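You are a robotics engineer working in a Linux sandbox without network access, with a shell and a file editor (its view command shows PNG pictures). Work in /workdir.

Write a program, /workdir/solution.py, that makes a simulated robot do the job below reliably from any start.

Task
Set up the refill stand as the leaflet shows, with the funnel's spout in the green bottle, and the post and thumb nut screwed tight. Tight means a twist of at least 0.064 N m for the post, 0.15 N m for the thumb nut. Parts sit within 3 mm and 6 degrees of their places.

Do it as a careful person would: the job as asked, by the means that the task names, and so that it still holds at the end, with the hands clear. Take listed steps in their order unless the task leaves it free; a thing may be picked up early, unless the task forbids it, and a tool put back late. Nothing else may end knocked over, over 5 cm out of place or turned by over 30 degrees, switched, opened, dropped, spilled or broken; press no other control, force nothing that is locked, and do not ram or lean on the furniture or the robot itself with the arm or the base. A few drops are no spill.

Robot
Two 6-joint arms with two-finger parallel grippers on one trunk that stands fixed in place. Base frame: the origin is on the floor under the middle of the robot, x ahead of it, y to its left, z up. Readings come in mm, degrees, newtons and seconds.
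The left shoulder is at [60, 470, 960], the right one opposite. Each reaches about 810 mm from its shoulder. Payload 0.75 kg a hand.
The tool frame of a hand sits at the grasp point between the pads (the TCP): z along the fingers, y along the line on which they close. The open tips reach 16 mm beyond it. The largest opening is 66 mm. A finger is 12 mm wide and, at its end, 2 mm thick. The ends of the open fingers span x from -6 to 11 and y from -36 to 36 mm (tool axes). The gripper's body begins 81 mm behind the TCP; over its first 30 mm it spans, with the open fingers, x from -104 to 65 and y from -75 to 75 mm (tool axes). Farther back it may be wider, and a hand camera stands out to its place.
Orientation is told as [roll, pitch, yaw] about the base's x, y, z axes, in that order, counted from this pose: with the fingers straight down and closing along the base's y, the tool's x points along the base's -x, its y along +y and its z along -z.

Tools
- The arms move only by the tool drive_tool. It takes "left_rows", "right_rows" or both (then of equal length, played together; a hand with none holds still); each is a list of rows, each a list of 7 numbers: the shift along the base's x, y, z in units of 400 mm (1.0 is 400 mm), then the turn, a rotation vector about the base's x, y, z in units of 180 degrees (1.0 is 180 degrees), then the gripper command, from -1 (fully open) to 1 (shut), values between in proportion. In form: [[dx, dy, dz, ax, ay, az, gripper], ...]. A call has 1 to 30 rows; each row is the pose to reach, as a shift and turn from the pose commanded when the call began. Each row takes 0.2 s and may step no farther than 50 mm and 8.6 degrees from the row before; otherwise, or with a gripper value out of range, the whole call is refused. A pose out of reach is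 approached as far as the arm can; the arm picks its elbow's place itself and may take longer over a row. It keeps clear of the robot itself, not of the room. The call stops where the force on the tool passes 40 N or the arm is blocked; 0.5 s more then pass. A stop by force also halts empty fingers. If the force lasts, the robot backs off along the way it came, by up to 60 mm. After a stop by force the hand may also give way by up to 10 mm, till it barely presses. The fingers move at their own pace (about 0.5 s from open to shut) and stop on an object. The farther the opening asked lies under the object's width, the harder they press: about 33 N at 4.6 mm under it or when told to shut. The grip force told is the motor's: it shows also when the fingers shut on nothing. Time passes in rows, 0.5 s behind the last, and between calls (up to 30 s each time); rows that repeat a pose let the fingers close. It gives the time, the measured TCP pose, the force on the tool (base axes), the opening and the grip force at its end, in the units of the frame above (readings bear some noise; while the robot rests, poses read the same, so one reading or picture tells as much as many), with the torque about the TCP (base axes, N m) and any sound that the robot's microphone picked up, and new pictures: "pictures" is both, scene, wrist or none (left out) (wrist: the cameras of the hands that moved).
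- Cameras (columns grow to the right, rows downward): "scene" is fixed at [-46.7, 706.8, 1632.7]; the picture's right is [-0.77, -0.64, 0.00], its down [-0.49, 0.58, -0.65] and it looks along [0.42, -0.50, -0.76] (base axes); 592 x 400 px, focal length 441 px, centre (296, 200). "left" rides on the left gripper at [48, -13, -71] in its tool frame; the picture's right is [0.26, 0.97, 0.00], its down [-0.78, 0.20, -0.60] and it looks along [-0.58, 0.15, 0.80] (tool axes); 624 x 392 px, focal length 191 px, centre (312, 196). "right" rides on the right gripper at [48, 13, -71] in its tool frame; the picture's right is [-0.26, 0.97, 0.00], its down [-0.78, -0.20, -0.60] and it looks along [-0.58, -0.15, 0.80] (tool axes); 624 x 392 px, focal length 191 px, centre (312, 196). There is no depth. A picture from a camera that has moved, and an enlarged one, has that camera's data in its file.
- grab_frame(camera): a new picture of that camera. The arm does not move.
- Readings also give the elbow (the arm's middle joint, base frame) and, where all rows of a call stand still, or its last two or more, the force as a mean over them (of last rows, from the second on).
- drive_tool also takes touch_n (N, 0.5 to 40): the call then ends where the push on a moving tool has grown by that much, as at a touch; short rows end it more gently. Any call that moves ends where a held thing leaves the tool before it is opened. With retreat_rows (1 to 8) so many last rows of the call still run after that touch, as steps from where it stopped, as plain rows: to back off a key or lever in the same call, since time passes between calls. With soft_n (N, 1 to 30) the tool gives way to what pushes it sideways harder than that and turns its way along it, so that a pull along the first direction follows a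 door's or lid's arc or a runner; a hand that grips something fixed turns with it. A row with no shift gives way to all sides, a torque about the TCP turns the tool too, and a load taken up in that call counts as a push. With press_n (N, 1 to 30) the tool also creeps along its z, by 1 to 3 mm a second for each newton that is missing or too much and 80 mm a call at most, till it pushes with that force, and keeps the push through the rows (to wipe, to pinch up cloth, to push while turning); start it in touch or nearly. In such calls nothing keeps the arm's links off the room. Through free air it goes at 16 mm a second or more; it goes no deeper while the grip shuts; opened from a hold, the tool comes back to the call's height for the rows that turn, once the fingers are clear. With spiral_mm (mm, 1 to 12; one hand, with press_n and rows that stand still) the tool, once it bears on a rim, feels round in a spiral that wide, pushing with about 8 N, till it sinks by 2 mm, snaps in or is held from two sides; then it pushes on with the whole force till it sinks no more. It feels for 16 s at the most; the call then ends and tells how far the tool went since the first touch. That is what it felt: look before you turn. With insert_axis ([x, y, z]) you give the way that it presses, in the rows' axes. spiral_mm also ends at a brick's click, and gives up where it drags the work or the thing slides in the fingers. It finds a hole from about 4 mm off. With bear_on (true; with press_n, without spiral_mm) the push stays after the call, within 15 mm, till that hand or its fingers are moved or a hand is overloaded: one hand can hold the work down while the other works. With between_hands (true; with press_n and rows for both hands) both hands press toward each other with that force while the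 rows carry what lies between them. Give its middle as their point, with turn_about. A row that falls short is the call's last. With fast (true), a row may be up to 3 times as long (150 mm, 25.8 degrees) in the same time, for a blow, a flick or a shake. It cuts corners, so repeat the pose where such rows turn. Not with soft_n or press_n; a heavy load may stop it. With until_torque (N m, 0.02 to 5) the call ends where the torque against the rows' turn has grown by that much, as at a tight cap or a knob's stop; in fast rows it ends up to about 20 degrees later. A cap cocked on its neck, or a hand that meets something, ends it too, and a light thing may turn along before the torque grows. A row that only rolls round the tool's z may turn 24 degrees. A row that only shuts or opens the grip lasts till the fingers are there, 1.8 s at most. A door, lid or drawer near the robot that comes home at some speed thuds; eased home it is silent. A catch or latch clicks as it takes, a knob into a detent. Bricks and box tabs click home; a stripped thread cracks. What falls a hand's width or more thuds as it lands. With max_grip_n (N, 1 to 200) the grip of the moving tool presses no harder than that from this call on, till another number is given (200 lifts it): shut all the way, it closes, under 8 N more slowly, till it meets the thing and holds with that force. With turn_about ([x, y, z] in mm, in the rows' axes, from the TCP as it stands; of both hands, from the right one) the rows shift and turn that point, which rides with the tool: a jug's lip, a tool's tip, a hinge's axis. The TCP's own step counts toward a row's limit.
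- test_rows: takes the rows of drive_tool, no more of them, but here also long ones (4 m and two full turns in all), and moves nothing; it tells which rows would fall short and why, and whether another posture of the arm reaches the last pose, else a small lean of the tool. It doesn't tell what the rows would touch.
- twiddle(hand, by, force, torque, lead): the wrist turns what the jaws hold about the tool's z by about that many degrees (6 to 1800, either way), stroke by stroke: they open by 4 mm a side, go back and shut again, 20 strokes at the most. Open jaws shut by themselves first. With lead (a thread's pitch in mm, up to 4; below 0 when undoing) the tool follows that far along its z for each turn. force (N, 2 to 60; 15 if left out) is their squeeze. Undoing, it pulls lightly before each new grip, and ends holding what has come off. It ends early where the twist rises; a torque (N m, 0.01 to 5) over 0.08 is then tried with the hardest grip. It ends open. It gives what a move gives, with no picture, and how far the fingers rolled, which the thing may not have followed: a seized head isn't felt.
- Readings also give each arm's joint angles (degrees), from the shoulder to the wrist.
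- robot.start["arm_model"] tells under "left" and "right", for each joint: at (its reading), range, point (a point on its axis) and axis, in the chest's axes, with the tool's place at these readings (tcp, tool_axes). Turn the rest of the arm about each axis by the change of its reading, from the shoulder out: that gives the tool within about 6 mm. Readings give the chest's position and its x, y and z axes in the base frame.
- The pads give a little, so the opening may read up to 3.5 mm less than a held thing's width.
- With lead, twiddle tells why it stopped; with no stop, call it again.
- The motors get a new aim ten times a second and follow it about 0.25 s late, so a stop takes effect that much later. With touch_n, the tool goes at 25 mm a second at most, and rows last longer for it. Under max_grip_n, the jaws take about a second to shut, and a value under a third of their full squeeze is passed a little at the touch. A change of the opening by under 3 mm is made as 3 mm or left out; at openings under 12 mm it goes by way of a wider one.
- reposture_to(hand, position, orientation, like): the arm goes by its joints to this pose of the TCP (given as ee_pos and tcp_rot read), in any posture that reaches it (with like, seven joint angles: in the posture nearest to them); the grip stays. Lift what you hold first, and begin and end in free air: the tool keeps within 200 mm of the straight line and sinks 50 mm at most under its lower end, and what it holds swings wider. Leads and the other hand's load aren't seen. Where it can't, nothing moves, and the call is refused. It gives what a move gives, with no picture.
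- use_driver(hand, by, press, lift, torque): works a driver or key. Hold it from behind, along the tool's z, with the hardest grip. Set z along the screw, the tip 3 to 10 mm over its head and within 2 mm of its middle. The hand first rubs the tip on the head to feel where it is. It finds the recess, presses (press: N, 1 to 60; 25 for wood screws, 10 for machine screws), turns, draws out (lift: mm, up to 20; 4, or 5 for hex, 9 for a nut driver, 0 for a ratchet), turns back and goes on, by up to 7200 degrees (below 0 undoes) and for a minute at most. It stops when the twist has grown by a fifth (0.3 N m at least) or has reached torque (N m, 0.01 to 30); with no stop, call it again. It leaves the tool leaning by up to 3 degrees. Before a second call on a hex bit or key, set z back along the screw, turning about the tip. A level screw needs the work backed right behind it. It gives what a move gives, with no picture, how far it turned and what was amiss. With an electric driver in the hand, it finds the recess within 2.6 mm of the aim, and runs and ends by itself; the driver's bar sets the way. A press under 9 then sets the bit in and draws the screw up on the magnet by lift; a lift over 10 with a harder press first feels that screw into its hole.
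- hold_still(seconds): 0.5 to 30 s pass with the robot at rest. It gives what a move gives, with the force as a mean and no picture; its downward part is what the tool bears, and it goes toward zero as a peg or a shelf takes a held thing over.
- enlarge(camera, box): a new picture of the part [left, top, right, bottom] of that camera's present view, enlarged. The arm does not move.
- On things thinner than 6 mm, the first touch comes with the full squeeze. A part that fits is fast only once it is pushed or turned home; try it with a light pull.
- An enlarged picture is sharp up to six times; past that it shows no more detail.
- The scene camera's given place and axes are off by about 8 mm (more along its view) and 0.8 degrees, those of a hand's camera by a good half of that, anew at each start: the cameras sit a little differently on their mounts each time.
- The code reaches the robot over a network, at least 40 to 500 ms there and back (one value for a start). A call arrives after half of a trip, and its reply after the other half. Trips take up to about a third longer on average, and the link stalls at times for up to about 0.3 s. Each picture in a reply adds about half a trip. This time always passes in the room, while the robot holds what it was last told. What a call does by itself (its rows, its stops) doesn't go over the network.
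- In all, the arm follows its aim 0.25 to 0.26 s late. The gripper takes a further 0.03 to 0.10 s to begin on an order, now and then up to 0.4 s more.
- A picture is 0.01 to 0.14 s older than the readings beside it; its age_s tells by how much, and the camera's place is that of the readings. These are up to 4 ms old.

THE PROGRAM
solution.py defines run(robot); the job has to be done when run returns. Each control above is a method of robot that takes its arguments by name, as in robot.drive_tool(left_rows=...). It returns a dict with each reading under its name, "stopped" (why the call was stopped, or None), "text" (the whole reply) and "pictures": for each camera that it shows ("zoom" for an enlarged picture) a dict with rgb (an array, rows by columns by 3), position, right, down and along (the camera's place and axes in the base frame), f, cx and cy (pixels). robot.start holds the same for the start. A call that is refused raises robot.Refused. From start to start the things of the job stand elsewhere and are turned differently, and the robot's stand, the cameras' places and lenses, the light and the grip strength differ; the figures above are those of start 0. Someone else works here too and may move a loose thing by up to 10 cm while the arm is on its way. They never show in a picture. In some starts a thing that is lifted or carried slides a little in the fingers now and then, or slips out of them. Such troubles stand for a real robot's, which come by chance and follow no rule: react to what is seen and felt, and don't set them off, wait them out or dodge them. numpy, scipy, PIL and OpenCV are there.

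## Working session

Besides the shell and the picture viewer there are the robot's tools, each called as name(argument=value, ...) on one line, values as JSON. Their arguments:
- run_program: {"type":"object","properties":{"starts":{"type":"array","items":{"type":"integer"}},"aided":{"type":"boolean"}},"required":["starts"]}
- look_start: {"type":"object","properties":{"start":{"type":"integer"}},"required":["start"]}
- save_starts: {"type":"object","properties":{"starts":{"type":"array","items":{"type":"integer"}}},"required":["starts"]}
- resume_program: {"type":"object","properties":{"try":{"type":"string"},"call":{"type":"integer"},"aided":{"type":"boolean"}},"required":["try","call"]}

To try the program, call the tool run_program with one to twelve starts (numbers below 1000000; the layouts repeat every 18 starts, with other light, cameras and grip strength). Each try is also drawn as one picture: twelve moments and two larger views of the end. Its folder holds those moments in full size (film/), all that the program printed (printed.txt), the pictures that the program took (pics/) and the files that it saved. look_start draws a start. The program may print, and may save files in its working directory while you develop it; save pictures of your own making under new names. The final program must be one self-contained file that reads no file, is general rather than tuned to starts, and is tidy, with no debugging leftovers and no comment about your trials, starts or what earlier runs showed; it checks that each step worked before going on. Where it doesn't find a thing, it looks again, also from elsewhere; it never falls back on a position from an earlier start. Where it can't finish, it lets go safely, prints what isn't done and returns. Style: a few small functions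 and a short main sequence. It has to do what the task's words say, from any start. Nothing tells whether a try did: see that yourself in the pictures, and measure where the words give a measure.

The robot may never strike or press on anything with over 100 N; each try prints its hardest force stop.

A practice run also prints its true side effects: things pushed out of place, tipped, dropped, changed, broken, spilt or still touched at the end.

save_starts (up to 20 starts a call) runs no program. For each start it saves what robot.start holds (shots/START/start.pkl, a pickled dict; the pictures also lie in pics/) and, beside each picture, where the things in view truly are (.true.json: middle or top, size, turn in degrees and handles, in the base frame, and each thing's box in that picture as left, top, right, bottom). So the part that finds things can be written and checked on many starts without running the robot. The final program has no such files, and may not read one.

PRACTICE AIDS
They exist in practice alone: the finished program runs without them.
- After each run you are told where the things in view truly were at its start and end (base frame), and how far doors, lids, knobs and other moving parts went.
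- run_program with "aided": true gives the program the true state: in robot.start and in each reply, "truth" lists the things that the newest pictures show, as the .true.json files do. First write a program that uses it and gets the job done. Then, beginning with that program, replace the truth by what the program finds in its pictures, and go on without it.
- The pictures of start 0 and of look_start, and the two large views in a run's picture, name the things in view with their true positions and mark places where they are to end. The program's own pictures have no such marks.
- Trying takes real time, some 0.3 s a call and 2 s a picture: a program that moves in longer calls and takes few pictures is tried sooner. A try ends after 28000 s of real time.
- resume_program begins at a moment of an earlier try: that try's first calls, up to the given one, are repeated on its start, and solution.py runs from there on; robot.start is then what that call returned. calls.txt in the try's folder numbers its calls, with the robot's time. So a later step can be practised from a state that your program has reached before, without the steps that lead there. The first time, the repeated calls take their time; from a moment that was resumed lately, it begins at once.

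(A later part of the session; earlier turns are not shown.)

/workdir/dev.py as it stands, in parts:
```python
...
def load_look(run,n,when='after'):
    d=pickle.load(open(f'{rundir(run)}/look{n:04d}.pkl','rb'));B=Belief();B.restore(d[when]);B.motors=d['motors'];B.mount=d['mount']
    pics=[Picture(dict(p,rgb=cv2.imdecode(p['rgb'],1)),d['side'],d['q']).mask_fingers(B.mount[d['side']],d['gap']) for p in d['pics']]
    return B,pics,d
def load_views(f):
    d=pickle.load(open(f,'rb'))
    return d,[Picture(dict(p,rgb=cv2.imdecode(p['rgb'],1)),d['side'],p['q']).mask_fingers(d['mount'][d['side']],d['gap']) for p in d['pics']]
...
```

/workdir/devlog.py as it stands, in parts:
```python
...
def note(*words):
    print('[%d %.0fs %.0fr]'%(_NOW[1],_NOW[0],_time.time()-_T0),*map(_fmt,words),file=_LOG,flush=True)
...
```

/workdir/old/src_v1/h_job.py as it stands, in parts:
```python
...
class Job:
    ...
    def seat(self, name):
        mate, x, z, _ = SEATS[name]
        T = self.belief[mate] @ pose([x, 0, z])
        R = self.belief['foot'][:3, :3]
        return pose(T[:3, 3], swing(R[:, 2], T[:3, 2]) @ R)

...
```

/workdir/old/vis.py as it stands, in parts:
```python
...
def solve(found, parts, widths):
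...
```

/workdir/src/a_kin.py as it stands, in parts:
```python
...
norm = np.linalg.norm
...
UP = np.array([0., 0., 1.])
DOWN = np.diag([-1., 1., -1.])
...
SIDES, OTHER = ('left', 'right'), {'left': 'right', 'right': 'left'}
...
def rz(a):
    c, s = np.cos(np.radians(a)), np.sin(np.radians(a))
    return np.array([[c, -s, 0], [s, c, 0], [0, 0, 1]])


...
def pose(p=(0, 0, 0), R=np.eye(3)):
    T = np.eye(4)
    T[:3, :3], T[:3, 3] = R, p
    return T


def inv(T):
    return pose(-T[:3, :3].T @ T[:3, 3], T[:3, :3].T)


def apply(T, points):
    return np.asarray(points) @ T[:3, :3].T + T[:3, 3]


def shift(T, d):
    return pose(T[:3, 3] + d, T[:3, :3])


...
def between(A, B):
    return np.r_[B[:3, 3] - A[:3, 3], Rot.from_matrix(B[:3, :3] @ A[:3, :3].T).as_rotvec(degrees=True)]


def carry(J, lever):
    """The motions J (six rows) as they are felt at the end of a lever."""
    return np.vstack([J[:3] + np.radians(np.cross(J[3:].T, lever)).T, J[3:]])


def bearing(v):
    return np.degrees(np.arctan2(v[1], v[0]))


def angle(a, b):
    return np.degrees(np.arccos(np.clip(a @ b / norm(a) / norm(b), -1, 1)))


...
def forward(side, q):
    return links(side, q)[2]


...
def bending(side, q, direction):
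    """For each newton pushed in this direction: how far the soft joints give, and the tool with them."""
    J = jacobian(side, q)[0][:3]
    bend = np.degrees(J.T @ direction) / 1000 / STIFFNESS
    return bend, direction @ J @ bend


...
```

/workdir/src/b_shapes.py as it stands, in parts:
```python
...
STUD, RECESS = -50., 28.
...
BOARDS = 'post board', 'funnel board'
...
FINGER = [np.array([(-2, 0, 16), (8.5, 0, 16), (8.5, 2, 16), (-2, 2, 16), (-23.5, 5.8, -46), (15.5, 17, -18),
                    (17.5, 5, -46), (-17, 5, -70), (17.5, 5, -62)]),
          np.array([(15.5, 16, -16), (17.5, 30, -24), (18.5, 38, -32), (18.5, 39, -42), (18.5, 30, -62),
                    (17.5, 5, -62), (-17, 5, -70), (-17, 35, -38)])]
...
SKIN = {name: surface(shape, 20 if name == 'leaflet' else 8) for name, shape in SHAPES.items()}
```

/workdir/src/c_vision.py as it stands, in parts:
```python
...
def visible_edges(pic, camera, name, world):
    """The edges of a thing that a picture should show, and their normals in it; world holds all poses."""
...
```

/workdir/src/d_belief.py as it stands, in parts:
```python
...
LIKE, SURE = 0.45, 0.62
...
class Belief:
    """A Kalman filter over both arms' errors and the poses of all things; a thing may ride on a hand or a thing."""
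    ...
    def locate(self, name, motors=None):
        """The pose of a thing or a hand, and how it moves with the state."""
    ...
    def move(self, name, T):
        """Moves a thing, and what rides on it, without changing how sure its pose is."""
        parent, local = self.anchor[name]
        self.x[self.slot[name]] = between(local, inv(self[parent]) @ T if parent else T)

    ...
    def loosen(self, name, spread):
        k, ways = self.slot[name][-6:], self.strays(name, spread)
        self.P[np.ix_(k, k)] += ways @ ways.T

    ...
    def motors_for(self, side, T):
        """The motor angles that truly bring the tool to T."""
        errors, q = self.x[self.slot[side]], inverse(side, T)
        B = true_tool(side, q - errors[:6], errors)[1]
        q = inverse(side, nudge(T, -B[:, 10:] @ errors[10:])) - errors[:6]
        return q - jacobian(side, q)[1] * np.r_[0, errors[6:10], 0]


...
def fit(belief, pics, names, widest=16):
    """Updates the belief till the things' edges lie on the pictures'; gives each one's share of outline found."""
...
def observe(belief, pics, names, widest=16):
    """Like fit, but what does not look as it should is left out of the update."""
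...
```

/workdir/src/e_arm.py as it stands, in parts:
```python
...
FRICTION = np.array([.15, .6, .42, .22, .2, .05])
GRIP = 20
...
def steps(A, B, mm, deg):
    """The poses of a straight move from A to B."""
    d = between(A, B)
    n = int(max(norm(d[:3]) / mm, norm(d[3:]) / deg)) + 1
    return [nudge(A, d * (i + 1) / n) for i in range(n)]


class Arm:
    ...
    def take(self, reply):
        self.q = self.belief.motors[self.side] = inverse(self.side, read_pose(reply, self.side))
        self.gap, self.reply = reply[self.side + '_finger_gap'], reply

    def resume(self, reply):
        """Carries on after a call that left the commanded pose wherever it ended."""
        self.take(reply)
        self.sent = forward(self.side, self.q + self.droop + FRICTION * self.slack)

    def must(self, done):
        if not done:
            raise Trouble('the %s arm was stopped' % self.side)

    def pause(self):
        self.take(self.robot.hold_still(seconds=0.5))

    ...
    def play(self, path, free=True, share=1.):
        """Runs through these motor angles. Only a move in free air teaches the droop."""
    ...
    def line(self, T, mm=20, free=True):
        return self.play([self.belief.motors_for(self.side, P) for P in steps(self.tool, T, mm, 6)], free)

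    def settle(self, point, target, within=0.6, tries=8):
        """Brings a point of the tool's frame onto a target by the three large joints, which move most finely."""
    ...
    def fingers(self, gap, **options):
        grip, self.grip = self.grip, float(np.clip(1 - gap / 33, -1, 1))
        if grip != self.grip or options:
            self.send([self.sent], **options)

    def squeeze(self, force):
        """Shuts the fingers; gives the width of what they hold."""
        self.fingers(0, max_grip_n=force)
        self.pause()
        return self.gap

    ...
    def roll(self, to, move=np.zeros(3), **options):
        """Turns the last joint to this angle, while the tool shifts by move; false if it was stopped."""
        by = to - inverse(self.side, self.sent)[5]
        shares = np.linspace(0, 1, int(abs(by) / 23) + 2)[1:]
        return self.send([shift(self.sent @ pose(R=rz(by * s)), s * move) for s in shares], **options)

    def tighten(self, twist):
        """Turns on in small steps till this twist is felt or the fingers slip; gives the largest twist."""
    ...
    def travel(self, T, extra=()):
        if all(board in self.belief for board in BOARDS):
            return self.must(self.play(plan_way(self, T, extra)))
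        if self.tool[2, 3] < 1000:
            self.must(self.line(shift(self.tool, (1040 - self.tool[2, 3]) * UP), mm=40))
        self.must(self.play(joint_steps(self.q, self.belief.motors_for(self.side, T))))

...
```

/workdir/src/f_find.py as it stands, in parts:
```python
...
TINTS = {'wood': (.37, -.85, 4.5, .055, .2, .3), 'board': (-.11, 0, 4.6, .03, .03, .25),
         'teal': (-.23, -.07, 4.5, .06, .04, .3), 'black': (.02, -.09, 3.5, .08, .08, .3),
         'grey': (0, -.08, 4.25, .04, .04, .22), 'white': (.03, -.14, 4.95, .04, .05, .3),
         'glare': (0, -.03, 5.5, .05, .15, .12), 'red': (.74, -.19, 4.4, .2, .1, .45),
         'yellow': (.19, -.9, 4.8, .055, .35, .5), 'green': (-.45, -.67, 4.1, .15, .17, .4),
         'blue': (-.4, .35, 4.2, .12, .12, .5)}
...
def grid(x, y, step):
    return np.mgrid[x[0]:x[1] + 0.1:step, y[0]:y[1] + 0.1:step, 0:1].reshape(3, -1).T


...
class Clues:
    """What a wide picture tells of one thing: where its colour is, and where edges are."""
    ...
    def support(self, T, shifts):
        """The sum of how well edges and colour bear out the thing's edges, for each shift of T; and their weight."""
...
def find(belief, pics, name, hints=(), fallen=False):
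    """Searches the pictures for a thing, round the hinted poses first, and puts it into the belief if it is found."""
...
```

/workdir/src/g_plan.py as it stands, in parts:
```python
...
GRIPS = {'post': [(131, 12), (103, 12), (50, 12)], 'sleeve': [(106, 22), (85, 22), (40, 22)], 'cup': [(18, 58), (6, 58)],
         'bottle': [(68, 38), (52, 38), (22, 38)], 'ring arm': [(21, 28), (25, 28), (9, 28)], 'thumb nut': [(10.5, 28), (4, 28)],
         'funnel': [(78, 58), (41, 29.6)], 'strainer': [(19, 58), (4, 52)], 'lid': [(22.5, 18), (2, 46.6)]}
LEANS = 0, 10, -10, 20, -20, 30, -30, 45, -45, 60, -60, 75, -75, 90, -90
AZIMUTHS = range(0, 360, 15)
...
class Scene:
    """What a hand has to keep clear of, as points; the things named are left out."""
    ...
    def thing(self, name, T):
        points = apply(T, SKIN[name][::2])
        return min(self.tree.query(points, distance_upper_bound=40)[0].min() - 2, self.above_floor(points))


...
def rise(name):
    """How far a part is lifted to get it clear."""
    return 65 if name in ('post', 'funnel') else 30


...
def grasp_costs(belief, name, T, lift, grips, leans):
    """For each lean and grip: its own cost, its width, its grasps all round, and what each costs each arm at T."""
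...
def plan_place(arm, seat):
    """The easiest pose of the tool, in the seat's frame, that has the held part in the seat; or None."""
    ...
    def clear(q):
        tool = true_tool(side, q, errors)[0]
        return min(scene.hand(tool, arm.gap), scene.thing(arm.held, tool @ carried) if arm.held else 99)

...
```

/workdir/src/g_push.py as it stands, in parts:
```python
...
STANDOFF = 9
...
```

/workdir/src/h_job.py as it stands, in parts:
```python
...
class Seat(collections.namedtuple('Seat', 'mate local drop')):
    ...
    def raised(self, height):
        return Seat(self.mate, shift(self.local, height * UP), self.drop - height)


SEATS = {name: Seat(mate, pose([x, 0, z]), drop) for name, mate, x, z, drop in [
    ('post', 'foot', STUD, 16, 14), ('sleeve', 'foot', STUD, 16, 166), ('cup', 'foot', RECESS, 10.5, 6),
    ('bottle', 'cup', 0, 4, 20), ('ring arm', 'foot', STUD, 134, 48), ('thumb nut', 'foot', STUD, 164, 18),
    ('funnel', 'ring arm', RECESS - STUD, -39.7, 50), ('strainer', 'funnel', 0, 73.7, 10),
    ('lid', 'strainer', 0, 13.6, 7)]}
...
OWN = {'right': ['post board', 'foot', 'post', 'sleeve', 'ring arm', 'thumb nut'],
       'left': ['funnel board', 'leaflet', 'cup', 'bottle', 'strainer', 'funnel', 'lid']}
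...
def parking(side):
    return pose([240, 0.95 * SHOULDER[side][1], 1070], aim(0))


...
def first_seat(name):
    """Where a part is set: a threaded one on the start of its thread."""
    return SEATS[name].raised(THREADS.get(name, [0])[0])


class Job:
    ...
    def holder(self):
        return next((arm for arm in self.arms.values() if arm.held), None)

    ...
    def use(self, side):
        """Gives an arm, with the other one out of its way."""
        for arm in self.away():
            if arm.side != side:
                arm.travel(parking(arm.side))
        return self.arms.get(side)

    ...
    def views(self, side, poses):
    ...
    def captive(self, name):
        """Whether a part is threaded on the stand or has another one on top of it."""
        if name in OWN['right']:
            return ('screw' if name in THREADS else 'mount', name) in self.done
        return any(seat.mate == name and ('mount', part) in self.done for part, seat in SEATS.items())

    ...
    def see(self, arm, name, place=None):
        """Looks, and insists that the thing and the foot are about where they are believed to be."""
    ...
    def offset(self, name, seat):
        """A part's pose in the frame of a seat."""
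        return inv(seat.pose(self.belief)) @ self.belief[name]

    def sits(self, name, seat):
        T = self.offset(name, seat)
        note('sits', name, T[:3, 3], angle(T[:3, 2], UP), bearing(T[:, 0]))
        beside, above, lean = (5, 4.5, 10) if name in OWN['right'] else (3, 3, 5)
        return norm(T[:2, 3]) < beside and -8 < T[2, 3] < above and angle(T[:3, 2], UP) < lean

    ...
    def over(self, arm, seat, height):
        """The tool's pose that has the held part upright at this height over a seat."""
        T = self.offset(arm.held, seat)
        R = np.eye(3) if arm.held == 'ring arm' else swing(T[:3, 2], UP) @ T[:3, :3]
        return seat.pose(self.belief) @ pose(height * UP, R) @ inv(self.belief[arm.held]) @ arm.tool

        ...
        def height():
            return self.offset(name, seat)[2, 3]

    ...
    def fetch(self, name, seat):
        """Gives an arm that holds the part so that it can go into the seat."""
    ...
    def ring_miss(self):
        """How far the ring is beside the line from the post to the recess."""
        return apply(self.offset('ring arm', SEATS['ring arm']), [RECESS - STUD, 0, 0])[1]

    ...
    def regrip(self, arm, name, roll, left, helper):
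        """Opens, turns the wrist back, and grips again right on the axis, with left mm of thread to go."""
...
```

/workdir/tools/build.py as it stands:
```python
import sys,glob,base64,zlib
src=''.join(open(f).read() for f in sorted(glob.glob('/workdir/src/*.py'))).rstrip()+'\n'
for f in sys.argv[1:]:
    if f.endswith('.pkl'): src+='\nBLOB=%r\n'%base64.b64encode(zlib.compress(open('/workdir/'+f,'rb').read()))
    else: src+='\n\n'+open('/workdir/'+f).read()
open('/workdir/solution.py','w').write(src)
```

```bash
cd /workdir && cat > /tmp/e3.py <<'EOF'
from tools.sub import sub
sub('e', """        \"\"\"Carries on after a call that left the commanded pose wherever it ended.\"\"\"
        self.take(reply)
        self.sent = forward(self.side, self.q + self.droop + FRICTION * self.slack)
""", """        \"\"\"Carries on after a call that leaves the commanded pose unknown, by commanding anew where the arm is.\"\"\"
        self.take(reply)
        self.sent, self.slack = forward(self.side, self.q + self.droop), np.zeros(6)
        angles = Rot.from_matrix(self.sent[:3, :3] @ DOWN).as_euler('xyz', degrees=True)
        try:
            self.take(self.robot.reposture_to(hand=self.side, position=self.sent[:3, 3].tolist(),
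                                              orientation=angles.tolist(), like=reply[self.side + '_joint angles']))
        except self.robot.Refused as refusal:
            note('REFUSED', refusal)
            self.sent, self.droop = forward(self.side, self.q), np.zeros(6)
""")
sub('e', """    def play(self, path, free=True, share=1.):
        \"\"\"Runs through these motor angles. Only a move in free air teaches the droop.\"\"\"""", """    def play(self, path, free=True, share=1., give=0):
        \"\"\"Runs through these motor angles, leading them by what a load makes them give. Free air teaches the droop.\"\"\"""")
sub('e', """            lead = self.droop + FRICTION * (self.slack + share""", """            lead = give + self.droop + FRICTION * (self.slack + share""")
sub('e', """        else:
            self.slack = slack
        return done""", """        elif done:
            self.slack = slack
        return done""")
sub('e', """    def line(self, T, mm=20, free=True):
        return self.play([self.belief.motors_for(self.side, P) for P in steps(self.tool, T, mm, 6)], free)""",
"""    def line(self, T, mm=20, **options):
        return self.play([self.belief.motors_for(self.side, P) for P in steps(self.tool, T, mm, 6)], **options)""")
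sub('e', """        droop, gone, force = self.droop, 0, 0
        while gone < length - 3 and force < 24:
            bend, soft = bending(self.side, self.q, direction)
            self.droop, goal = droop + force * bend, min(gone + 10, length + 2)
            moved = self.line(shift(start, goal * direction), mm=5, free=False)
            gone = (self.tool[:3, 3] - start[:3, 3]) @ direction
            note('shove', gone, force, soft, between(shift(start, gone * direction), self.tool), self.reply[self.side + '_force'])
            force += (goal - gone) * max(1 / soft, 0.25 * (force < 7))
            if not moved:
                break
        self.droop = droop
""", """        gone, force, against = 0, 0, np.zeros(3)
        while gone < length - 3 and force < 24:
            (bend, soft), goal = bending(self.side, self.q, direction), min(gone + 10, length + 2)
            moved = self.line(shift(start, goal * direction + against), mm=5, free=False, give=force * bend)
            way = self.tool[:3, 3] - start[:3, 3]
            note('shove', way @ direction, force, soft, way - way @ direction * direction, self.reply[self.side + '_force'])
            if not moved or way @ direction > goal + 12:
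                break
            gone = way @ direction
            force += (goal - gone) * max(1 / soft, 0.25 * (force < 7))
            against -= (way - gone * direction) * [0.5, 0.5, 1.1]
""")
sub('g_push', """        finger = np.vstack([FINGER[0][:4] * [1, s, 1] + d for s in (-1, 1) for d in (0, [0, 4.5, -10])]) @ R.T
        tip = place - direction * (STANDOFF + (finger @ direction).max()) - R[:, 2] * 16 * (1 - np.abs(direction))
        start = pose([tip[0], tip[1], 7.5 - finger[:, 2].min()], R)
        cost = abs(tilt) / 6 + 4 * max(0, -R[:, 2] @ direction) + 3 * max(0, R[:, 0] @ direction)
""", """        end, shank = (np.array(list(itertools.product(*span))) @ R.T for span in SHUT_FINGERS)
        wedge = max(0, (shank @ direction).max() - (end @ direction).max())
        tip = place - direction * (STANDOFF + (end @ direction).max() + wedge) - R[:, 2] * 16 * (1 - np.abs(direction))
        start = pose([tip[0], tip[1], 7 - end[:, 2].min()], R)
        cost = abs(tilt) / 8 + 1.2 * wedge + 3 * max(0, R[:, 0] @ direction)
""")
sub('g_push', """STANDOFF = 9
""", """STANDOFF = 9
SHUT_FINGERS = [(-2, 8.5), (-2, 2), [16]], [(-5.5, 10.5), (-6.4, 6.4), [6]]
""")
sub('g_push', "itertools.product((0, 12, -12, 25, 38), AZIMUTHS)", "itertools.product((0, 12, -12, 25, -25, 38), AZIMUTHS)")
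sub('h', "        return gone > 3\n", "        return gone > 0.4 * length\n")
EOF
cp /tmp/e3.py e.py; python3 e.py
cat > exp.py <<'EOF'
def experiment(J):
    B=J.belief
    for a in J.arms.values():
        a.pause();note('before',a.q,a.droop);a.droop=np.zeros(6);a.resume(a.reply);note('after',a.q,a.reply['text'][:200].replace('\n','|'))
    arm=J.use('right');arm.travel(parking('right'));note('droop',arm.droop)
    for to in (-150,0,150,0):
        arm.roll(to);note('roll',arm.q,arm.tool[:3,3])
    name='post';seat=first_seat(name)
    arm=J.fetch(name,seat);arm.fingers(0,max_grip_n=200)
    tool=plan_place(arm,seat);arm.travel(seat.raised(seat.drop+22).pose(B)@tool)
    look=lambda: J.see(arm,name,apply(seat.pose(B),seat.drop*UP))
    look()
    for off,press,sp in [((3,0),5,5),((0,3),5,5),((-2.5,-2.5),5,5),((0,0),5,5),((0,-3),3,6),((-3,0),8,4)]:
        arm.line(J.over(arm,seat,seat.drop+7),mm=6);look()
        miss=arm.settle((inv(arm.tool)@B[name])[:3,3],apply(seat.pose(B),[*off,seat.drop+2]))
        note('lined',off,miss,J.offset(name,seat)[:3,3],B['foot'][:3,3],'droop',arm.droop)
        t0=arm.reply['time']
        r=arm.robot.drive_tool(right_rows=[[0,0,0,0,0,0,1]]*5,press_n=press,spiral_mm=sp,insert_axis=[0,0,-1])
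        arm.take(r);note('spiral %.1fs'%(r['time']-t0),J.offset(name,seat)[:3,3],r['right_force'],[l for l in r['text'].split('\n') if not l.startswith(('left','right','time','chest','truth'))][:3])
        arm.resume(r);B.loosen(name,np.ones(6));B.loosen('foot',[.7,.7,0,0,0,.5]);look()
        note('  seen',J.offset(name,seat)[:3,3],angle(J.offset(name,seat)[:3,2],UP),B['foot'][:3,3])
        arm.line(shift(arm.tool,(seat.drop+8-J.offset(name,seat)[2,3])*UP),mm=6,free=False);look()
EOF
python3 tools/build.py devlog.py runs/024_start44/state0041.pkl exp.py
```

```text
(no output)
```

resume_program(try="024_start44", call=41, aided=true)

```text
start 44: the program crashed; ended at 222 s after 98 calls; force stops 0; side effects: rf post is still touched; picture: runs/025_start44/film.png
truly, at the start (base frame, mm): stand foot middle [362.0, -123.0, 765.0], turned 131.0 degrees; spacer sleeve middle [414.0, -421.0, 815.0], turned -79.0 degrees; ring arm middle [337.0, -426.0, 771.0], turned 88.0 degrees; bottle cup middle [258.0, 226.0, 768.0], turned -14.0 degrees; refill bottle middle [477.0, 240.0, 769.0], turned 99.0 degrees; funnel middle [486.0, 133.0, 768.0], turned 24.0 degrees; strainer middle [322.0, 61.0, 766.0], turned -80.0 degrees; funnel lid middle [324.0, 148.0, 770.0], turned -80.0 degrees; post middle [396.0, -323.0, 839.0], turned -79.0 degrees; thumb nut middle [413.0, -373.0, 763.0], turned -153.0 degrees; funnel board middle [328.0, 149.0, 781.0], turned -80.0 degrees; post board middle [340.0, -379.0, 775.0], turned -79.0 degrees; refill stand leaflet middle [638.0, 105.0, 883.0], turned -92.0 degrees; crumpled wet wipe middle [594.0, -276.0, 762.0], its own corners [[528.0, -237.0, 778.0], [560.0, -313.0, 753.0], [630.0, -330.0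, 770.0], [619.0, -233.0, 753.0]], 54% lying open; fresh wet wipe middle [639.0, -391.0, 760.0], its own corners [[564.0, -373.0, 760.0], [564.0, -410.0, 760.0], [714.0, -410.0, 760.0], [714.0, -372.0, 760.0]], 65% lying open; pack of wet wipes middle [640.0, -392.0, 759.0]
truly, at the end (base frame, mm): stand foot middle [363.0, -125.0, 765.0], turned 132.0 degrees; spacer sleeve middle [414.0, -421.0, 815.0], turned -79.0 degrees; ring arm middle [337.0, -427.0, 771.0], turned 88.0 degrees; bottle cup middle [258.0, 226.0, 768.0], turned -14.0 degrees; refill bottle middle [477.0, 240.0, 769.0], turned 99.0 degrees; funnel middle [486.0, 133.0, 768.0], turned 24.0 degrees; strainer middle [322.0, 61.0, 766.0], turned -80.0 degrees; funnel lid middle [324.0, 148.0, 770.0], turned -80.0 degrees; post middle [396.0, -162.0, 853.0], turned 2.0 degrees; thumb nut middle [413.0, -374.0, 763.0], turned -153.0 degrees; crumpled wet wipe middle [594.0, -276.0, 762.0], its own corners [[528.0, -237.0, 778.0], [560.0, -313.0, 753.0], [630.0, -330.0, 770.0], [619.0, -233.0, 753.0]], 54% lying open; post board middle [340.0, -380.0, 775.0], turned -79.0 degrees; funnel board middle [328.0, 149.0, 781.0], turned -80.0 degrees; refill stand leaflet middle [638.0, 105.0, 883.0], turned -92.0 degrees; plastic basket middle [673.0, -344.0, 788.0], turned -90.0 degrees; folded wet wipe middle [708.0, -270.0, 755.0], its own corners [[675.0, -232.0, 753.0], [674.0, -232.0, 753.0], [675.0, -233.0, 754.0], [676.0, -233.0, 754.0]], 27% lying open
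truly, parts that move: hand lotion flip lid turns from 0 (shut) to 150 (open) degrees: -0 at the start, -0 to -0 on the way, -0 at the end
Traceback (most recent call last):
  File "solution.py", line 1898, in run
    if 'experiment' in globals(): return experiment(J)
                                         ~~~~~~~~~~^^^
  File "solution.py", line 1922, in experiment
    miss=arm.settle((inv(arm.tool)@B[name])[:3,3],apply(seat.pose(B),[*off,seat.drop+2]))
  File "solution.py", line 697, in settle
    self.must(self.play([self.q + np.r_[change, 0, 0, 0]], share=0.6))
    ~~~~~~~~~^^^^^^^^^^^^^^^^^^^^^^^^^^^^^^^^^^^^^^^^^^^^^^^^^^^^^^^^^
  File "solution.py", line 645, in must
    raise Trouble('the %s arm was stopped' % self.side)
<run_path>.Trouble: the right arm was stopped
```

```bash
cd /workdir && grep -v "look " runs/025_start44/log.txt | cut -c1-420
```

```text
[42 83s 45r] before [ -5.99 -34.24 117.41   0.23  96.06  -9.57] [-0.6   0.51  1.62  0.91 -1.61 -0.32]
[43 84s 45r] after [ -5.98 -34.22 117.46   0.22  96.09  -9.56] time: 83.6|left_ee_pos: [239.9, 451.9, 1077.1]|left_tcp_rot: [0.1, -0.7, 3.6]|left_force: [0.2, -0.8, 1.0]|left_moment: [-0.01, -0.01, 0.02]|left_finger_gap: 66.0|left_grasp_force: 0.0|left_joint angl
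[44 85s 46r] before [ 43.59   3.34  95.72 -17.99  58.85  39.09] [-0.35 -0.32 -0.22  0.55 -0.11 -0.26]
[45 86s 46r] after [ 43.62   3.52  95.73 -17.97  58.75  39.15] time: 85.5|left_ee_pos: [240.1, 451.9, 1076.8]|left_tcp_rot: [0.1, -0.7, 3.6]|left_force: [-0.4, -0.6, 1.3]|left_moment: [-0.05, 0.0, 0.0]|left_finger_gap: 66.0|left_grasp_force: 0.1|left_joint angles
[46 88s 48r] droop [-0.32  0.12 -0.29  0.02 -0.1  -0.42]
[47 90s 49r] roll [   5.63  -34.85  119.64    2.06   94.36 -149.69] [ 237.   -446.87 1068.18]
[48 92s 50r] roll [  5.56 -34.9  119.79   2.11  94.12  -0.19] [ 237.3  -446.87 1067.56]
[49 94s 51r] roll [  5.65 -34.89 119.82   2.04  94.18 149.59] [ 237.01 -446.88 1067.38]
[50 96s 53r] roll [  5.59 -34.9  119.83   2.1   94.26   0.45] [ 236.7  -446.88 1067.38]
[50 96s 55r] plan post (np.float64(5.634647422080015), 'right') 0.00 12 None
[67 116s 72r] in hand [  1.71   1.53 144.99] [ 0.01 -0.01 -1.  ] 11.20
[68 117s 73r] place 2.93
[78 129s 84r] lined (3, 0) 0.15 [ 2.95 -0.07 12.31] [ 359.56 -118.74  749.54] droop [-0.13 -0.95 -0.75 -0.03  0.23  0.03]
[79 147s 100r] STOPPED drive_tool stopped in row 5 (right hand): it sank and bears again, or is held from two sides; the commanded pose is now the measured one
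[79 147s 100r] spiral 18.1s [11.45 -6.47 -6.89] [-0.3, -1.0, -1.7] ['the right tool went since the first touch: [-6.5, 4.1, -17.0]', 'stopped in row 5 (right hand): it sank and bears again, or is held from two sides; the commanded pose is now the measured one']
[83 149s 103r]   seen [ 9.51 -3.5  -3.45] 0.76 [ 359.47 -118.32  749.53]
[99 164s 116r] lined (0, 3) 0.41 [-0.24  2.66 11.93] [ 359.65 -118.64  749.52] droop [ 0.01 -1.33 -0.69  0.06  0.03  0.27]
[100 174s 126r] STOPPED drive_tool stopped in row 5 (right hand): it sank and bears again, or is held from two sides; the commanded pose is now the measured one
[100 174s 126r] spiral 10.3s [ 1.92  3.77 -2.15] [-1.5, -1.1, -2.0] ['the right tool went since the first touch: [-0.3, -1.2, -12.5]', 'stopped in row 5 (right hand): it sank and bears again, or is held from two sides; the commanded pose is now the measured one']
[104 176s 129r]   seen [-0.29 -0.06 -0.48] 0.64 [ 359.47 -119.6   749.52]
[120 191s 144r] lined (-2.5, -2.5) 2.49 [-0.03 -2.22 11.58] [ 359.18 -120.38  749.5 ] droop [-1.17 -0.21 -0.5   0.   -0.68 -0.29]
[121 208s 162r] spiral 16.8s [ 1.66 -6.31  7.65] [-5.2, -1.0, 0.0] ['the right tool went since the first touch: [0.9, 2.3, -4.2]']
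[125 210s 167r]   seen [-0.62  1.68 13.34] 0.66 [ 360.29 -120.57  749.5 ]
[138 222s 183r] STOPPED drive_tool stopped in row 2 (right hand): the held thing left the tool; the commanded pose is now the measured one
```

```bash
cd /workdir
cat > solution.py <<'EOF'
import cv2
def run(robot):
    s=robot.start;print({k:s[k] for k in s if k.startswith('right_')})
    r=robot.hold_still(seconds=.5)
    for c in('right','left'):
        g=robot.enlarge(camera=c,box=[222,140,402,253] if c=='right' else [200,150,420,330]);cv2.imwrite('z_%s.png'%c,g['pictures']['zoom']['rgb'][...,::-1])
        for t in g.get('truth') or []:
            if 'nut' in t['name'] or t['name']=='post': print(c,t['name'],t['centre'],t['tilt'],t['yaw'])
EOF
python3 - <<'EOF'
from dev import *
B,pics,d=load_look('024:42',566);print(d['q'],forward('right',d['q'])[:3,3],B['right'][:3,3],B['right'][:3,2],B['thumb nut'][:3,3])
EOF
```

```text
[  49.82   24.3    80.81    1.25   73.38 -149.84] [ 361.8 -106.2  931. ] [ 364.99 -103.28  931.8 ] [ 0.01  0.05 -1.  ] [ 366.03 -105.06  921.48]
```

resume_program(try="024_start42", call=572, aided=true)

```text
start 42: the program ran to its end; ended at 758 s after 3 calls; force stops 0; side effects: rf arm is still touched; rf nut is still touched; picture: runs/026_start42/film.png
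truly, at the start (base frame, mm): stand foot middle [364.0, -51.0, 765.0], turned 91.0 degrees; spacer sleeve middle [421.0, -344.0, 815.0], turned -81.0 degrees; ring arm middle [302.0, -418.0, 769.0], turned -40.0 degrees; bottle cup middle [280.0, 263.0, 768.0], turned 48.0 degrees; refill bottle middle [501.0, 253.0, 769.0], turned 84.0 degrees; funnel middle [409.0, 163.0, 798.0], turned 128.0 degrees; strainer middle [243.0, 137.0, 766.0], turned 92.0 degrees; funnel lid middle [319.0, 177.0, 770.0], turned -93.0 degrees; post middle [406.0, -245.0, 839.0], turned -81.0 degrees; thumb nut middle [255.0, -247.0, 763.0], turned 34.0 degrees; funnel board middle [323.0, 177.0, 781.0], turned -93.0 degrees; post board middle [348.0, -299.0, 775.0], turned -81.0 degrees; crumpled wet wipe middle [594.0, -226.0, 762.0], its own corners [[528.0, -187.0, 778.0], [560.0, -263.0, 753.0], [630.0, -280.0, 770.0], [619.0, -183.0, 753.0]], 54% lying open; refill stand leaflet middle [629.0, 109.0, 883.0], turned -98.0 degrees; fresh wet wipe middle [639.0, -341.0, 760.0], its own corners [[564.0, -323.0, 760.0], [564.0, -360.0, 760.0], [714.0, -360.0, 760.0], [714.0, -322.0, 760.0]], 65% lying open; pack of wet wipes middle [640.0, -342.0, 759.0]
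truly, at the end (base frame, mm): stand foot middle [365.0, -56.0, 765.0], turned 87.0 degrees; spacer sleeve middle [362.0, -106.0, 825.0], turned -156.0 degrees; ring arm middle [365.0, -63.0, 898.0], turned 86.0 degrees; bottle cup middle [366.0, -29.0, 772.0], turned -76.0 degrees; refill bottle middle [366.0, -29.0, 810.0], turned -13.0 degrees; funnel middle [409.0, 163.0, 798.0], turned 128.0 degrees; strainer middle [243.0, 137.0, 766.0], turned 92.0 degrees; funnel lid middle [319.0, 177.0, 770.0], turned -93.0 degrees; post middle [362.0, -106.0, 849.0], turned 43.0 degrees; thumb nut middle [366.0, -107.0, 939.0], turned -93.0 degrees; funnel board middle [323.0, 177.0, 781.0], turned -93.0 degrees; post board middle [348.0, -299.0, 775.0], turned -81.0 degrees; refill stand leaflet middle [629.0, 109.0, 883.0], turned -98.0 degrees; crumpled wet wipe middle [594.0, -226.0, 762.0], its own corners [[528.0, -187.0, 778.0], [560.0, -263.0, 753.0], [630.0, -280.0, 770.0], [619.0, -183.0, 753.0]], 54% lying open; plastic basket middle [673.0, -294.0, 788.0], turned -90.0 degrees; fresh wet wipe middle [639.0, -341.0, 760.0], its own corners [[564.0, -323.0, 760.0], [564.0, -360.0, 760.0], [714.0, -360.0, 760.0], [714.0, -322.0, 760.0]], 65% lying open
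{'right_ee_pos': [367.0, -108.2, 948.0], 'right_tcp_rot': [-1.6, 5.5, -102.4], 'right_force': [2.7, 0.7, 5.8], 'right_moment': [-0.13, 0.09, 0.04], 'right_finger_gap': 26.4, 'right_grasp_force': 26.1, 'right_joint angles': [48.0, 22.2, 0.0, 81.0, 4.3, 72.8, 149.1], 'right_elbow': [173.0, -345.0, 1215.0]}
right post [362.0, -106.0, 849.0] 0 43.0
right thumb nut [366.0, -107.0, 939.0] 5 -93.0
left post [362.0, -106.0, 849.0] 0 43.0
left thumb nut [366.0, -107.0, 939.0] 5 -93.0
```

```bash
cd /workdir && cat > e.py <<'EOF'
from tools.sub import sub
# gentle lowering
sub('h', """    def insert(self, arm, seat):
        \"\"\"Lines the held part up over a seat and lowers it; where it stops short, lifts it a little and tries anew.\"\"\"
""", """    def lower(self, arm, seat):
        \"\"\"Lowers the held part with a light push; where it catches, the push grows and leans toward the seat's axis.\"\"\"
        at, catches, against = self.offset(arm.held, seat)[:3, 3], 0, np.zeros(3)
        while at[2] > 1.5 * (catches > 0) and catches < 4:
            goal = against + max(at[2] - 7 - 1.5 * catches, -5) * UP
            arm.must(arm.line(shift(arm.tool, seat.pose(self.belief)[:3, :3] @ (goal - at)), mm=4, free=False))
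            before, at = at, self.offset(arm.held, seat)[:3, 3]
            catches = (catches + 1) * (before[2] - at[2] < 1.5)
            against = np.clip(against - at * [1, 1, 0], -4, 4) * (catches > 0)
            note('down', at, arm.reply[arm.side + '_force'], catches)

    def insert(self, arm, seat):
        \"\"\"Lines the held part up over a seat and lowers it; where it stops short, lifts it a little and tries anew.\"\"\"
""")
sub('h', """            level = min(height(), seat.drop)
            arm.must(arm.line(self.over(arm, seat, level + 7), mm=6, free=level == seat.drop))
            look()
            miss = arm.settle((inv(arm.tool) @ belief[name])[:3, 3], apply(seat.pose(belief), (level + 3) * UP))
            note('lined up', miss, self.offset(name, seat)[:3, 3], angle(self.offset(name, seat)[:3, 2], UP))
            last = np.inf
            while 0.5 < height() < last - 1.2:
                last = height()
                target = apply(seat.pose(belief), max(last - 14, -7) * UP)
                arm.must(arm.line(shift(arm.tool, target - belief[name][:3, 3]), mm=7, free=False))
                note('down', self.offset(name, seat)[:3, 3], arm.reply[arm.side + '_force'])
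""", """            free = height() > seat.drop - 7
            arm.must(arm.line(self.over(arm, seat, (seat.drop if free else height()) + 7), mm=6, free=free))
            look()
            if free:
                arm.settle((inv(arm.tool) @ belief[name])[:3, 3], apply(seat.pose(belief), (seat.drop + 2.5) * UP))
            note('lined up', int(free) * 1., self.offset(name, seat)[:3, 3], angle(self.offset(name, seat)[:3, 2], UP))
            self.lower(arm, seat)
""")
sub('h', "        for _ in range(5):\n            free =", "        for _ in range(6):\n            free =")
sub('h', "        arm.squeeze(GRIP)\n", "        arm.squeeze(HARD if name in OWN['right'] else GENTLE)\n")
sub('e', "GRIP = 20\n", "GENTLE, HARD = 20, 200\n")
sub('h', "arm.squeeze(200)", "arm.squeeze(HARD)")
# rise
sub('g_plan', """def rise(name):
    \"\"\"How far a part is lifted to get it clear.\"\"\"
    return 65 if name in ('post', 'funnel') else 30
""", """def rise(belief, name, T):
    \"\"\"How far a part is lifted from a pose to get it clear.\"\"\"
    scene = Scene(belief, name)
    return 15 + next((h for h in range(15, 200, 10) if scene.thing(name, shift(T, h * UP)) > 6), 15)
""")
sub('g_plan', "def grasp_costs(belief, name, T, lift, grips, leans):", "def grasp_costs(belief, name, T, grips, leans, lift=None):")
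sub('g_plan', """    scene = Scene(belief, name, extra=[apply(T, SKIN[name])])
    for tilt, (k""", """    scene, lift = Scene(belief, name, extra=[apply(T, SKIN[name])]), lift or rise(belief, name, T)
    for tilt, (k""")
sub('g_plan', "grasp_costs(belief, name, seat.pose(belief), seat.drop + 15, GRIPS[name][:-1], LEANS)", "grasp_costs(belief, name, seat.pose(belief), GRIPS[name][:-1], LEANS, seat.drop + 15)")
sub('g_plan', "grasp_costs(belief, name, start, rise(name), GRIPS[name][:-1], LEANS)", "grasp_costs(belief, name, start, GRIPS[name][:-1], LEANS)")
sub('g_plan', "grasp_costs(belief, name, start, rise(name), GRIPS[name], range(-165, 181, 15))", "grasp_costs(belief, name, start, GRIPS[name], range(-165, 181, 15))")
sub('h', """            arm.must(arm.line(shift(arm.tool, rise(name) * UP), mm=10))
""", """            self.lift(arm)
""")
sub('h', """    def pick(self, name, plan):""", """    def lift(self, arm):
        arm.must(arm.line(shift(arm.tool, rise(self.belief, arm.held, self.belief[arm.held]) * UP), mm=9))

    def pick(self, name, plan):""")
sub('h', """        arm = self.holder()
        if arm:
            scene, T = Scene(belief, arm.held), belief[arm.held]
            lift = next((h for h in range(0, 200, 10) if scene.thing(arm.held, shift(T, h * UP)) > 10), 15)
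            arm.must(arm.line(shift(arm.tool, lift * UP), mm=8, free=False))
        return dropped""", """        if self.holder() and self.holder().tool[2, 3] < 1050:
            self.lift(self.holder())
        return dropped""")
sub('h', "arm.travel(shift(arm.source, rise(arm.held) * UP))", "arm.travel(shift(arm.source, 65 * UP))")
# ring
sub('h', """    def ring_miss(self):
        \"\"\"How far the ring is beside the line from the post to the recess.\"\"\"
        return apply(self.offset('ring arm', SEATS['ring arm']), [RECESS - STUD, 0, 0])[1]

    def centre_ring(self, helper):
        belief = self.belief
        belief.loosen('ring arm', [0, 0, .1, .5, .5, 1.5])
        helper.look((apply(belief['foot'], [RECESS, 0, 110]), 55))
        note('ring miss', self.ring_miss())
        if abs(self.ring_miss()) > 0.8:
            helper.settle(np.zeros(3), helper.tool[:3, 3] - self.ring_miss() * belief['foot'][:3, 1], 0.6, 3)
""", """    def ring_miss(self):
        \"\"\"The angle by which the ring arm points past the recess.\"\"\"
        return bearing(self.offset('ring arm', SEATS['ring arm'])[:, 0])

    def centre_ring(self, helper):
        \"\"\"Has the hand that holds the ring swing it over the recess.\"\"\"
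        belief, length = self.belief, RECESS - STUD
        for _ in range(15):
            belief.loosen('ring arm', [0, 0, .1, .5, .5, 1.5])
            self.see(helper, 'ring arm', apply(belief['ring arm'], [length, 0, -20]))
            T, before, miss = belief['ring arm'], helper.tool[:3, 3], self.ring_miss()
            note('ring miss', miss)
            if abs(miss) > 0.6:
                step = rz(-np.clip(miss, -8, 8))[:, 0] - [1, 0, 0]
                helper.settle(np.zeros(3), before + T[:3, :3] @ step * length, 0.6, 3)
                belief.move('ring arm', T @ pose(R=rz(np.degrees((helper.tool[:3, 3] - before) @ T[:3, 1] / length))))
            if abs(miss) < 4:
                return
""")
sub('h', """    def screw(self, name):
        belief, seat, (length, twist, enough) = self.belief, SEATS[name], THREADS[name]
        arm, helper, (height, width) = self.use('right'), self.arms['left'] if name != 'post' else None, GRIPS[name][0]
""", """    def wind(self, arm, name, left, helper):
        \"\"\"Turns a part down the last mm of its thread, stroke by stroke; true once it is tight.\"\"\"
        belief, seat, (length, twist, enough) = self.belief, SEATS[name], THREADS[name]
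        home = seat.pose(belief)[:3, 3]
        for _ in range(length + 6):
            self.regrip(arm, name, -150, left, helper)
            creep = (seat.pose(belief)[:3, 3] - home) * [1, 1, 0]
            free = arm.roll(150, -1.8 * UP - creep * min(0.6, 4 / (norm(creep) + 1e-6)), until_torque=0.4 * twist)
            note('stroke', free, arm.q[5], creep, arm.reply['right_moment'], arm.droop)
            sunk = min(left, (arm.q[5] + 150) / 290)
            belief.move(name, shift(belief[name], -sunk * UP))
            left = max(left - sunk, self.offset(name, seat)[2, 3] - 2)
            if not free or left == 0:
                self.regrip(arm, name, -30, left, helper)
                if arm.tighten(twist, enough):
                    return True
        return False

    def screw(self, name):
        belief, seat, length, width = self.belief, SEATS[name], THREADS[name][0], GRIPS[name][0][1]
        arm, helper = self.use('right'), self.arms['left'] if name != 'post' else None
""")
sub('h', """        home = seat.pose(belief)[:3, 3]
        for _ in range(length + 5):
            self.regrip(arm, name, -150, left, helper)
            creep = (seat.pose(belief)[:3, 3] - home) * [1, 1, 0]
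            free = arm.roll(150, -UP - creep * min(0.6, 4 / (norm(creep) + 1e-6)), until_torque=0.4 * twist)
            note('stroke', free, arm.q[5], creep, arm.reply['right_moment'])
            if not free:
                break
            belief.move(name, shift(belief[name], -min(left, 1) * UP))
            left = max(0, left - 1)
        self.regrip(arm, name, -30, 0, helper)
        reached = arm.tighten(twist)
""", """        tight = self.wind(arm, name, left, helper)
""")
sub('h', "        if reached < enough or not self.sits(name, seat):", "        if not tight or not self.sits(name, seat):")
sub('h', """# For each threaded part: the length of its thread, and the twists, in N m, that it is given and that must be felt.
THREADS = {'post': (4, 0.14, 0.09), 'thumb nut': (7, 0.26, 0.21)}""", """# For each threaded part: the length of its thread, the twist in N m that it is given, and the least if the fingers slip.
THREADS = {'post': (4, 0.15, 0.075), 'thumb nut': (7, 0.26, 0.18)}""")
sub('e', """    def tighten(self, twist):
        \"\"\"Turns on in small steps till this twist is felt or the fingers slip; gives the largest twist.\"\"\"""", """    def tighten(self, twist, enough):
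        \"\"\"Turns on in small steps; true if the twist is reached, or if the fingers keep slipping at enough.\"\"\"""")
sub('e', "        return max(felt)\n", "        return max(felt) >= twist or np.median(felt[2:]) >= enough\n")
sub('h', """        beside, above, lean = (5, 4.5, 10) if name in OWN['right'] else (3, 3, 5)
        return norm(T[:2, 3]) < beside and -8 < T[2, 3] < above and angle(T[:3, 2], UP) < lean""",
"""        beside, above, lean = (5, 4.5, 10) if name in OWN['right'] else (3, 3, 5)
        swung = name == 'ring arm' and abs(self.ring_miss()) > 35
        return norm(T[:2, 3]) < beside and -25 < T[2, 3] < above and angle(T[:3, 2], UP) < lean and not swung""")
# group search
sub('d', """    def camera(self, pic):""", """    def family(self, name):
        \"\"\"A thing and all that ride on it.\"\"\"
        return [name] + [n for n, (parent, _) in self.anchor.items() if parent == name]

    def camera(self, pic):""")
sub('d', """def search(belief, pics, name, spread):""", """def likeness(belief, scores, name, unseen=0):
    \"\"\"How well a thing and those that ride on it look as they should.\"\"\"
    shares = [scores[n] for n in belief.family(name) if n in scores]
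    return (np.mean(shares) + shares[0]) / 2 if shares else unseen


def search(belief, pics, name, spread):""")
sub('d', """            best = max(best, (fit(belief, pics, [name], 6).get(name, 0), belief.state()), key=lambda b: b[0])
""", """            score = likeness(belief, fit(belief, pics, belief.family(name), 6), name)
            best = max(best, (score, belief.state()), key=lambda b: b[0])
""")
sub('h', """            score = scores.get(n, n == 'foot')
            if score < SURE:
                spread = [5, 1, 5, 2, 9, 2] if n == arm.held else [7, 7, 2, 2, 2, 5] if n in SEATS else [7, 7, 0, 0, 0, 5]
                again, state = search(belief, arm.pics, n, spread)
""", """            score = likeness(belief, scores, n, n == 'foot')
            if score < SURE:
                again, state = search(belief, arm.pics, n, self.play(n))
""")
sub('h', """    def refind(self, pics, name, surely_gone):""", """    def play(self, name):
        \"\"\"How far a thing may have strayed, along and about its parent's axes.\"\"\"
        if self.belief.anchor[name][0] in SIDES:
            return [5, 1, 5, 2, 9, 2]
        return [.5, .5, 2, 1, 1, 12] if self.captive(name) else [7, 7, 2, 2, 2, 5] if name in SEATS else [7, 7, 0, 0, 0, 5]

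    def refind(self, pics, name, surely_gone):""")
sub('h', """            score, state = search(belief, pics, name, [.5, .5, 2, 1, 1, 12])
""", """            if name == 'ring arm':
                swung = rank(clues(belief, pics, name), [was[0] @ pose(R=rz(a)) for a in range(0, 360, 4)], 0)[0][1]
                belief.move(name, swung)
            score, state = search(belief, pics, name, self.play(name))
""")
sub('h', """            scores = observe(belief, pics, [n for n in belief.anchor if n != 'leaflet'])
            note('review', name, scores)
            for n in ('foot', *BOARDS, *reversed(SEATS)):
                if scores.get(n, n != name) < (SURE + 0.06 if n == name else LIKE) and n != (busy and busy.held):
                    self.refind(pics, n, n == name and scores.get(n, 0) < LIKE and n not in BOARDS)
""", """            for group in ('foot', *BOARDS), reversed(SEATS):
                scores = observe(belief, pics, [n for n in belief.anchor if n != 'leaflet'])
                note('review', name, scores)
                for n in group:
                    score = likeness(belief, scores, n, n != name)
                    if score < (SURE + 0.06 if n == name else LIKE) and n != (busy and busy.held):
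                        self.refind(pics, n, n == name and score < LIKE and n not in BOARDS)
""")
sub('h', """        find(belief, pics['right'], 'foot')
        for side in SIDES:
""", """        if find(belief, pics['right'], 'foot'):
            tie(belief, pics['left'], 'foot')
        for side in SIDES:
""")
# finder
sub('f', """def rank(belief, pics, name, rests):
    \"\"\"The poses that the pictures suggest for a thing, with their scores, the likeliest first.\"\"\"
    clues, ranked = [Clues(belief, pic, name) for pic in pics], []
    span = -3 * clues[0].step, 3 * clues[0].step
    shifts, guesses = grid(span, span, clues[0].step / 2)[:, None], []
    for T in (T for c in clues for T in c.guesses(rests)):
        if all(np.abs(between(T, G) / [8, 8, 8, 1, 1, 1]).max() > 1 for G in guesses):
            guesses.append(T)
            votes = [c.support(T, shifts) for c in clues]
            score = sum(v[0] for v in votes) / (sum(v[1] for v in votes) + 10)
            ranked.append((score.max(), shift(T, shifts[score.argmax(), 0])))
    return sorted(ranked, key=lambda r: -r[0])
""", """def clues(belief, pics, name):
    return [Clues(belief, pic, name) for pic in pics]


def rank(views, guesses, reach=3):
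    \"\"\"The guessed poses, each shifted by a few steps to where it fits best, with their scores; the likeliest first.\"\"\"
    span = -reach * views[0].step, reach * views[0].step
    shifts, tried, ranked = grid(span, span, views[0].step / 2)[:, None], [], []
    for T in guesses:
        if all(np.abs(between(T, G) / [8, 8, 8, 1, 1, 1]).max() > 1 for G in tried):
            tried.append(T)
            votes = [view.support(T, shifts) for view in views]
            score = sum(v[0] for v in votes) / (sum(v[1] for v in votes) + 10)
            ranked.append((score.max(), shift(T, shifts[score.argmax(), 0])))
    return sorted(ranked, key=lambda r: -r[0])


def tie(belief, pics, name):
    \"\"\"Brings the errors of the arm that took the pictures roughly into line with a thing that the other arm found.\"\"\"
    (T, J), (C, Jc) = belief.locate(name), belief.camera(pics[0])
    score, seen = rank(clues(belief, pics, name), [T], 5)[0]
    D = (J - carry(Jc, T[:3, 3] - C[:3, 3]))[:2]
    note('tie', score, (seen - T)[:2, 3])
    belief.x += belief.P @ D.T @ np.linalg.solve(D @ belief.P @ D.T, (seen - T)[:2, 3]) * (score > 0.33)
    observe(belief, pics, [name], 5)
""")
sub('f', """    ranked = rank(belief, pics, name, rests) if best[0] < SURE + 0.06 * fallen else []
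""", """    ranked = rank(views, [T for view in views for T in view.guesses(rests)]) if best[0] < SURE + 0.06 * fallen else []
""")
sub('f', """    start, best = belief.state(), (0.5, None)
""", """    start, best, views = belief.state(), (0.5, None), clues(belief, pics, name)
""")
EOF
python3 e.py; sed -n 1,181p src/c_vision.py | grep -n "def \|class "; cat > t28.py <<'EOF'
from dev import *
# colour of the parts inside their true silhouettes in the survey views
import collections
acc=collections.defaultdict(list);NUT=[]
for d in sorted(glob.glob('runs/024_*')):
    st=pickle.load(open(sorted(glob.glob(d+'/state*.pkl'))[0],'rb'));B=Belief();B.__dict__.update(st['belief'])
    for f in sorted(glob.glob(d+'/views*.pkl'))[:2]:
        v,pics=load_views(f)
        for n in OWN[v['side']]:
            if n not in SEATS or n not in B or (d.endswith('53') and n=='thumb nut'): continue
            vals=[];px=[]
            for c in clues(B,pics,n):
                e,_=visible_edges(c.pic,c.camera,n,{**c.blinds,n:B[n]});o=e[e[:,9]>0]
                if len(o)<10: continue
                P=apply(B[n],o[:,:3]-o[:,6:9]/norm(o[:,6:9],axis=1,keepdims=True)*c.step/1.5);vals+=list(c.at(c.colour,P))
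                if n=='thumb nut':
                    r,g,b=np.log(cv2.GaussianBlur(c.pic.rgb.astype(np.float32),(0,0),.9)+8).transpose(2,0,1);x=np.dstack([r-g,b-g,(r+g+b)/3])
                    top=c.at(x,apply(B['post board'],grid((-80,80),(-80,30),8)+6*UP),np.nan);px+=list(c.at(x,P)-(np.nanmedian(top,0)-TINTS['board'][:3]))
            acc[n].append(np.mean(vals))
            if px: print(d[-2:],np.nanpercentile(px,[15,50,85],axis=0).T.round(2).tolist())
for n,v in acc.items(): print(n,np.array(v))
EOF
python3 t28.py 2>&1 | grep -v Warn | cut -c1-150
```

```text
3:def lathe_edges(profile, eye, step):
29:def box_edges(corners, bevel, eye, step):
47:def edges(name, eye, step):
53:def lathe_hit(profile, eye, rays):
72:def first_hit(name, T, eye, rays):
87:def sample(image, uv):
92:class Picture:
95:    def __init__(self, shot, side, motors):
102:    def pixels(self, local):
105:    def shows(self, uv, margin=3):
110:    def mask_fingers(self, mount, gap):
117:    def peaks(self, uv, normal, reach):
133:def visible_edges(pic, camera, name, world):
148:def finger_outline(pic, mount, gap):
161:def find_mount(pics, gap, nominal):
  top=c.at(x,apply(B['post board'],grid((-80,80),(-80,30),8)+6*UP),np.nan);px+=list(c.at(x,P)-(np.nanmedian(top,0)-TINTS['board'][:3]))
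38 [[0.04, 0.22, 0.3], [-0.97, -0.83, -0.38], [4.03, 4.68, 5.2]]
40 [[0.02, 0.14, 0.23], [-0.88, -0.71, -0.51], [4.61, 4.85, 5.17]]
42 [[0.07, 0.07, 0.24], [-0.97, -0.35, -0.1], [4.58, 4.95, 5.19]]
44 [[0.12, 0.19, 0.22], [-0.97, -0.73, -0.6], [3.93, 4.63, 4.8]]
45 [[0.21, 0.26, 0.3], [-1.1, -1.03, -0.66], [3.87, 4.02, 4.45]]
46 [[0.01, 0.03, 0.21], [-0.86, -0.37, -0.16], [4.63, 5.07, 5.17]]
47 [[0.13, 0.31, 0.43], [-1.35, -1.08, -0.35], [3.55, 3.81, 4.06]]
50 [[0.11, 0.29, 0.39], [-1.22, -1.01, -0.54], [3.64, 3.87, 4.2]]
51 [[-0.03, 0.06, 0.21], [-0.89, -0.7, -0.18], [4.24, 4.7, 5.03]]
67 [[0.18, 0.31, 0.4], [-1.23, -1.05, -0.66], [3.75, 3.94, 4.07]]
cup [0.95 0.96 0.97 0.91 0.94 0.96 0.96 0.94 0.95 0.95 0.94 0.71]
bottle [0.83 0.81 0.77 0.75 0.82 0.76 0.86 0.87 0.81 0.84 0.84 0.9 ]
strainer [0.67 0.68 0.64 0.75 0.5  0.51 0.5  0.62 0.73 0.86 0.83 0.85]
funnel [0.77 0.67 0.92 0.45 0.85 0.9  0.57 0.91 0.74 0.9  0.69 0.5 ]
lid [0.22 0.78 0.86 0.68 0.78 0.86 0.85 0.78 0.84 0.78 0.79 0.72]
post [0.55 0.68 0.6  0.62 0.61 0.63 0.53 0.53 0.5  0.58 0.55 0.61]
sleeve [0.81 0.63 0.83 0.74 0.69 0.7  0.76 0.75 0.75 0.76 0.74 0.76]
ring arm [0.93 0.88 0.92 0.96 0.95 0.9  0.94 0.89 0.94 0.95 0.93 0.8 ]
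thumb nut [0.66 0.75 0.55 0.84 0.63 0.34 0.23 0.32 0.51 0.31]
```

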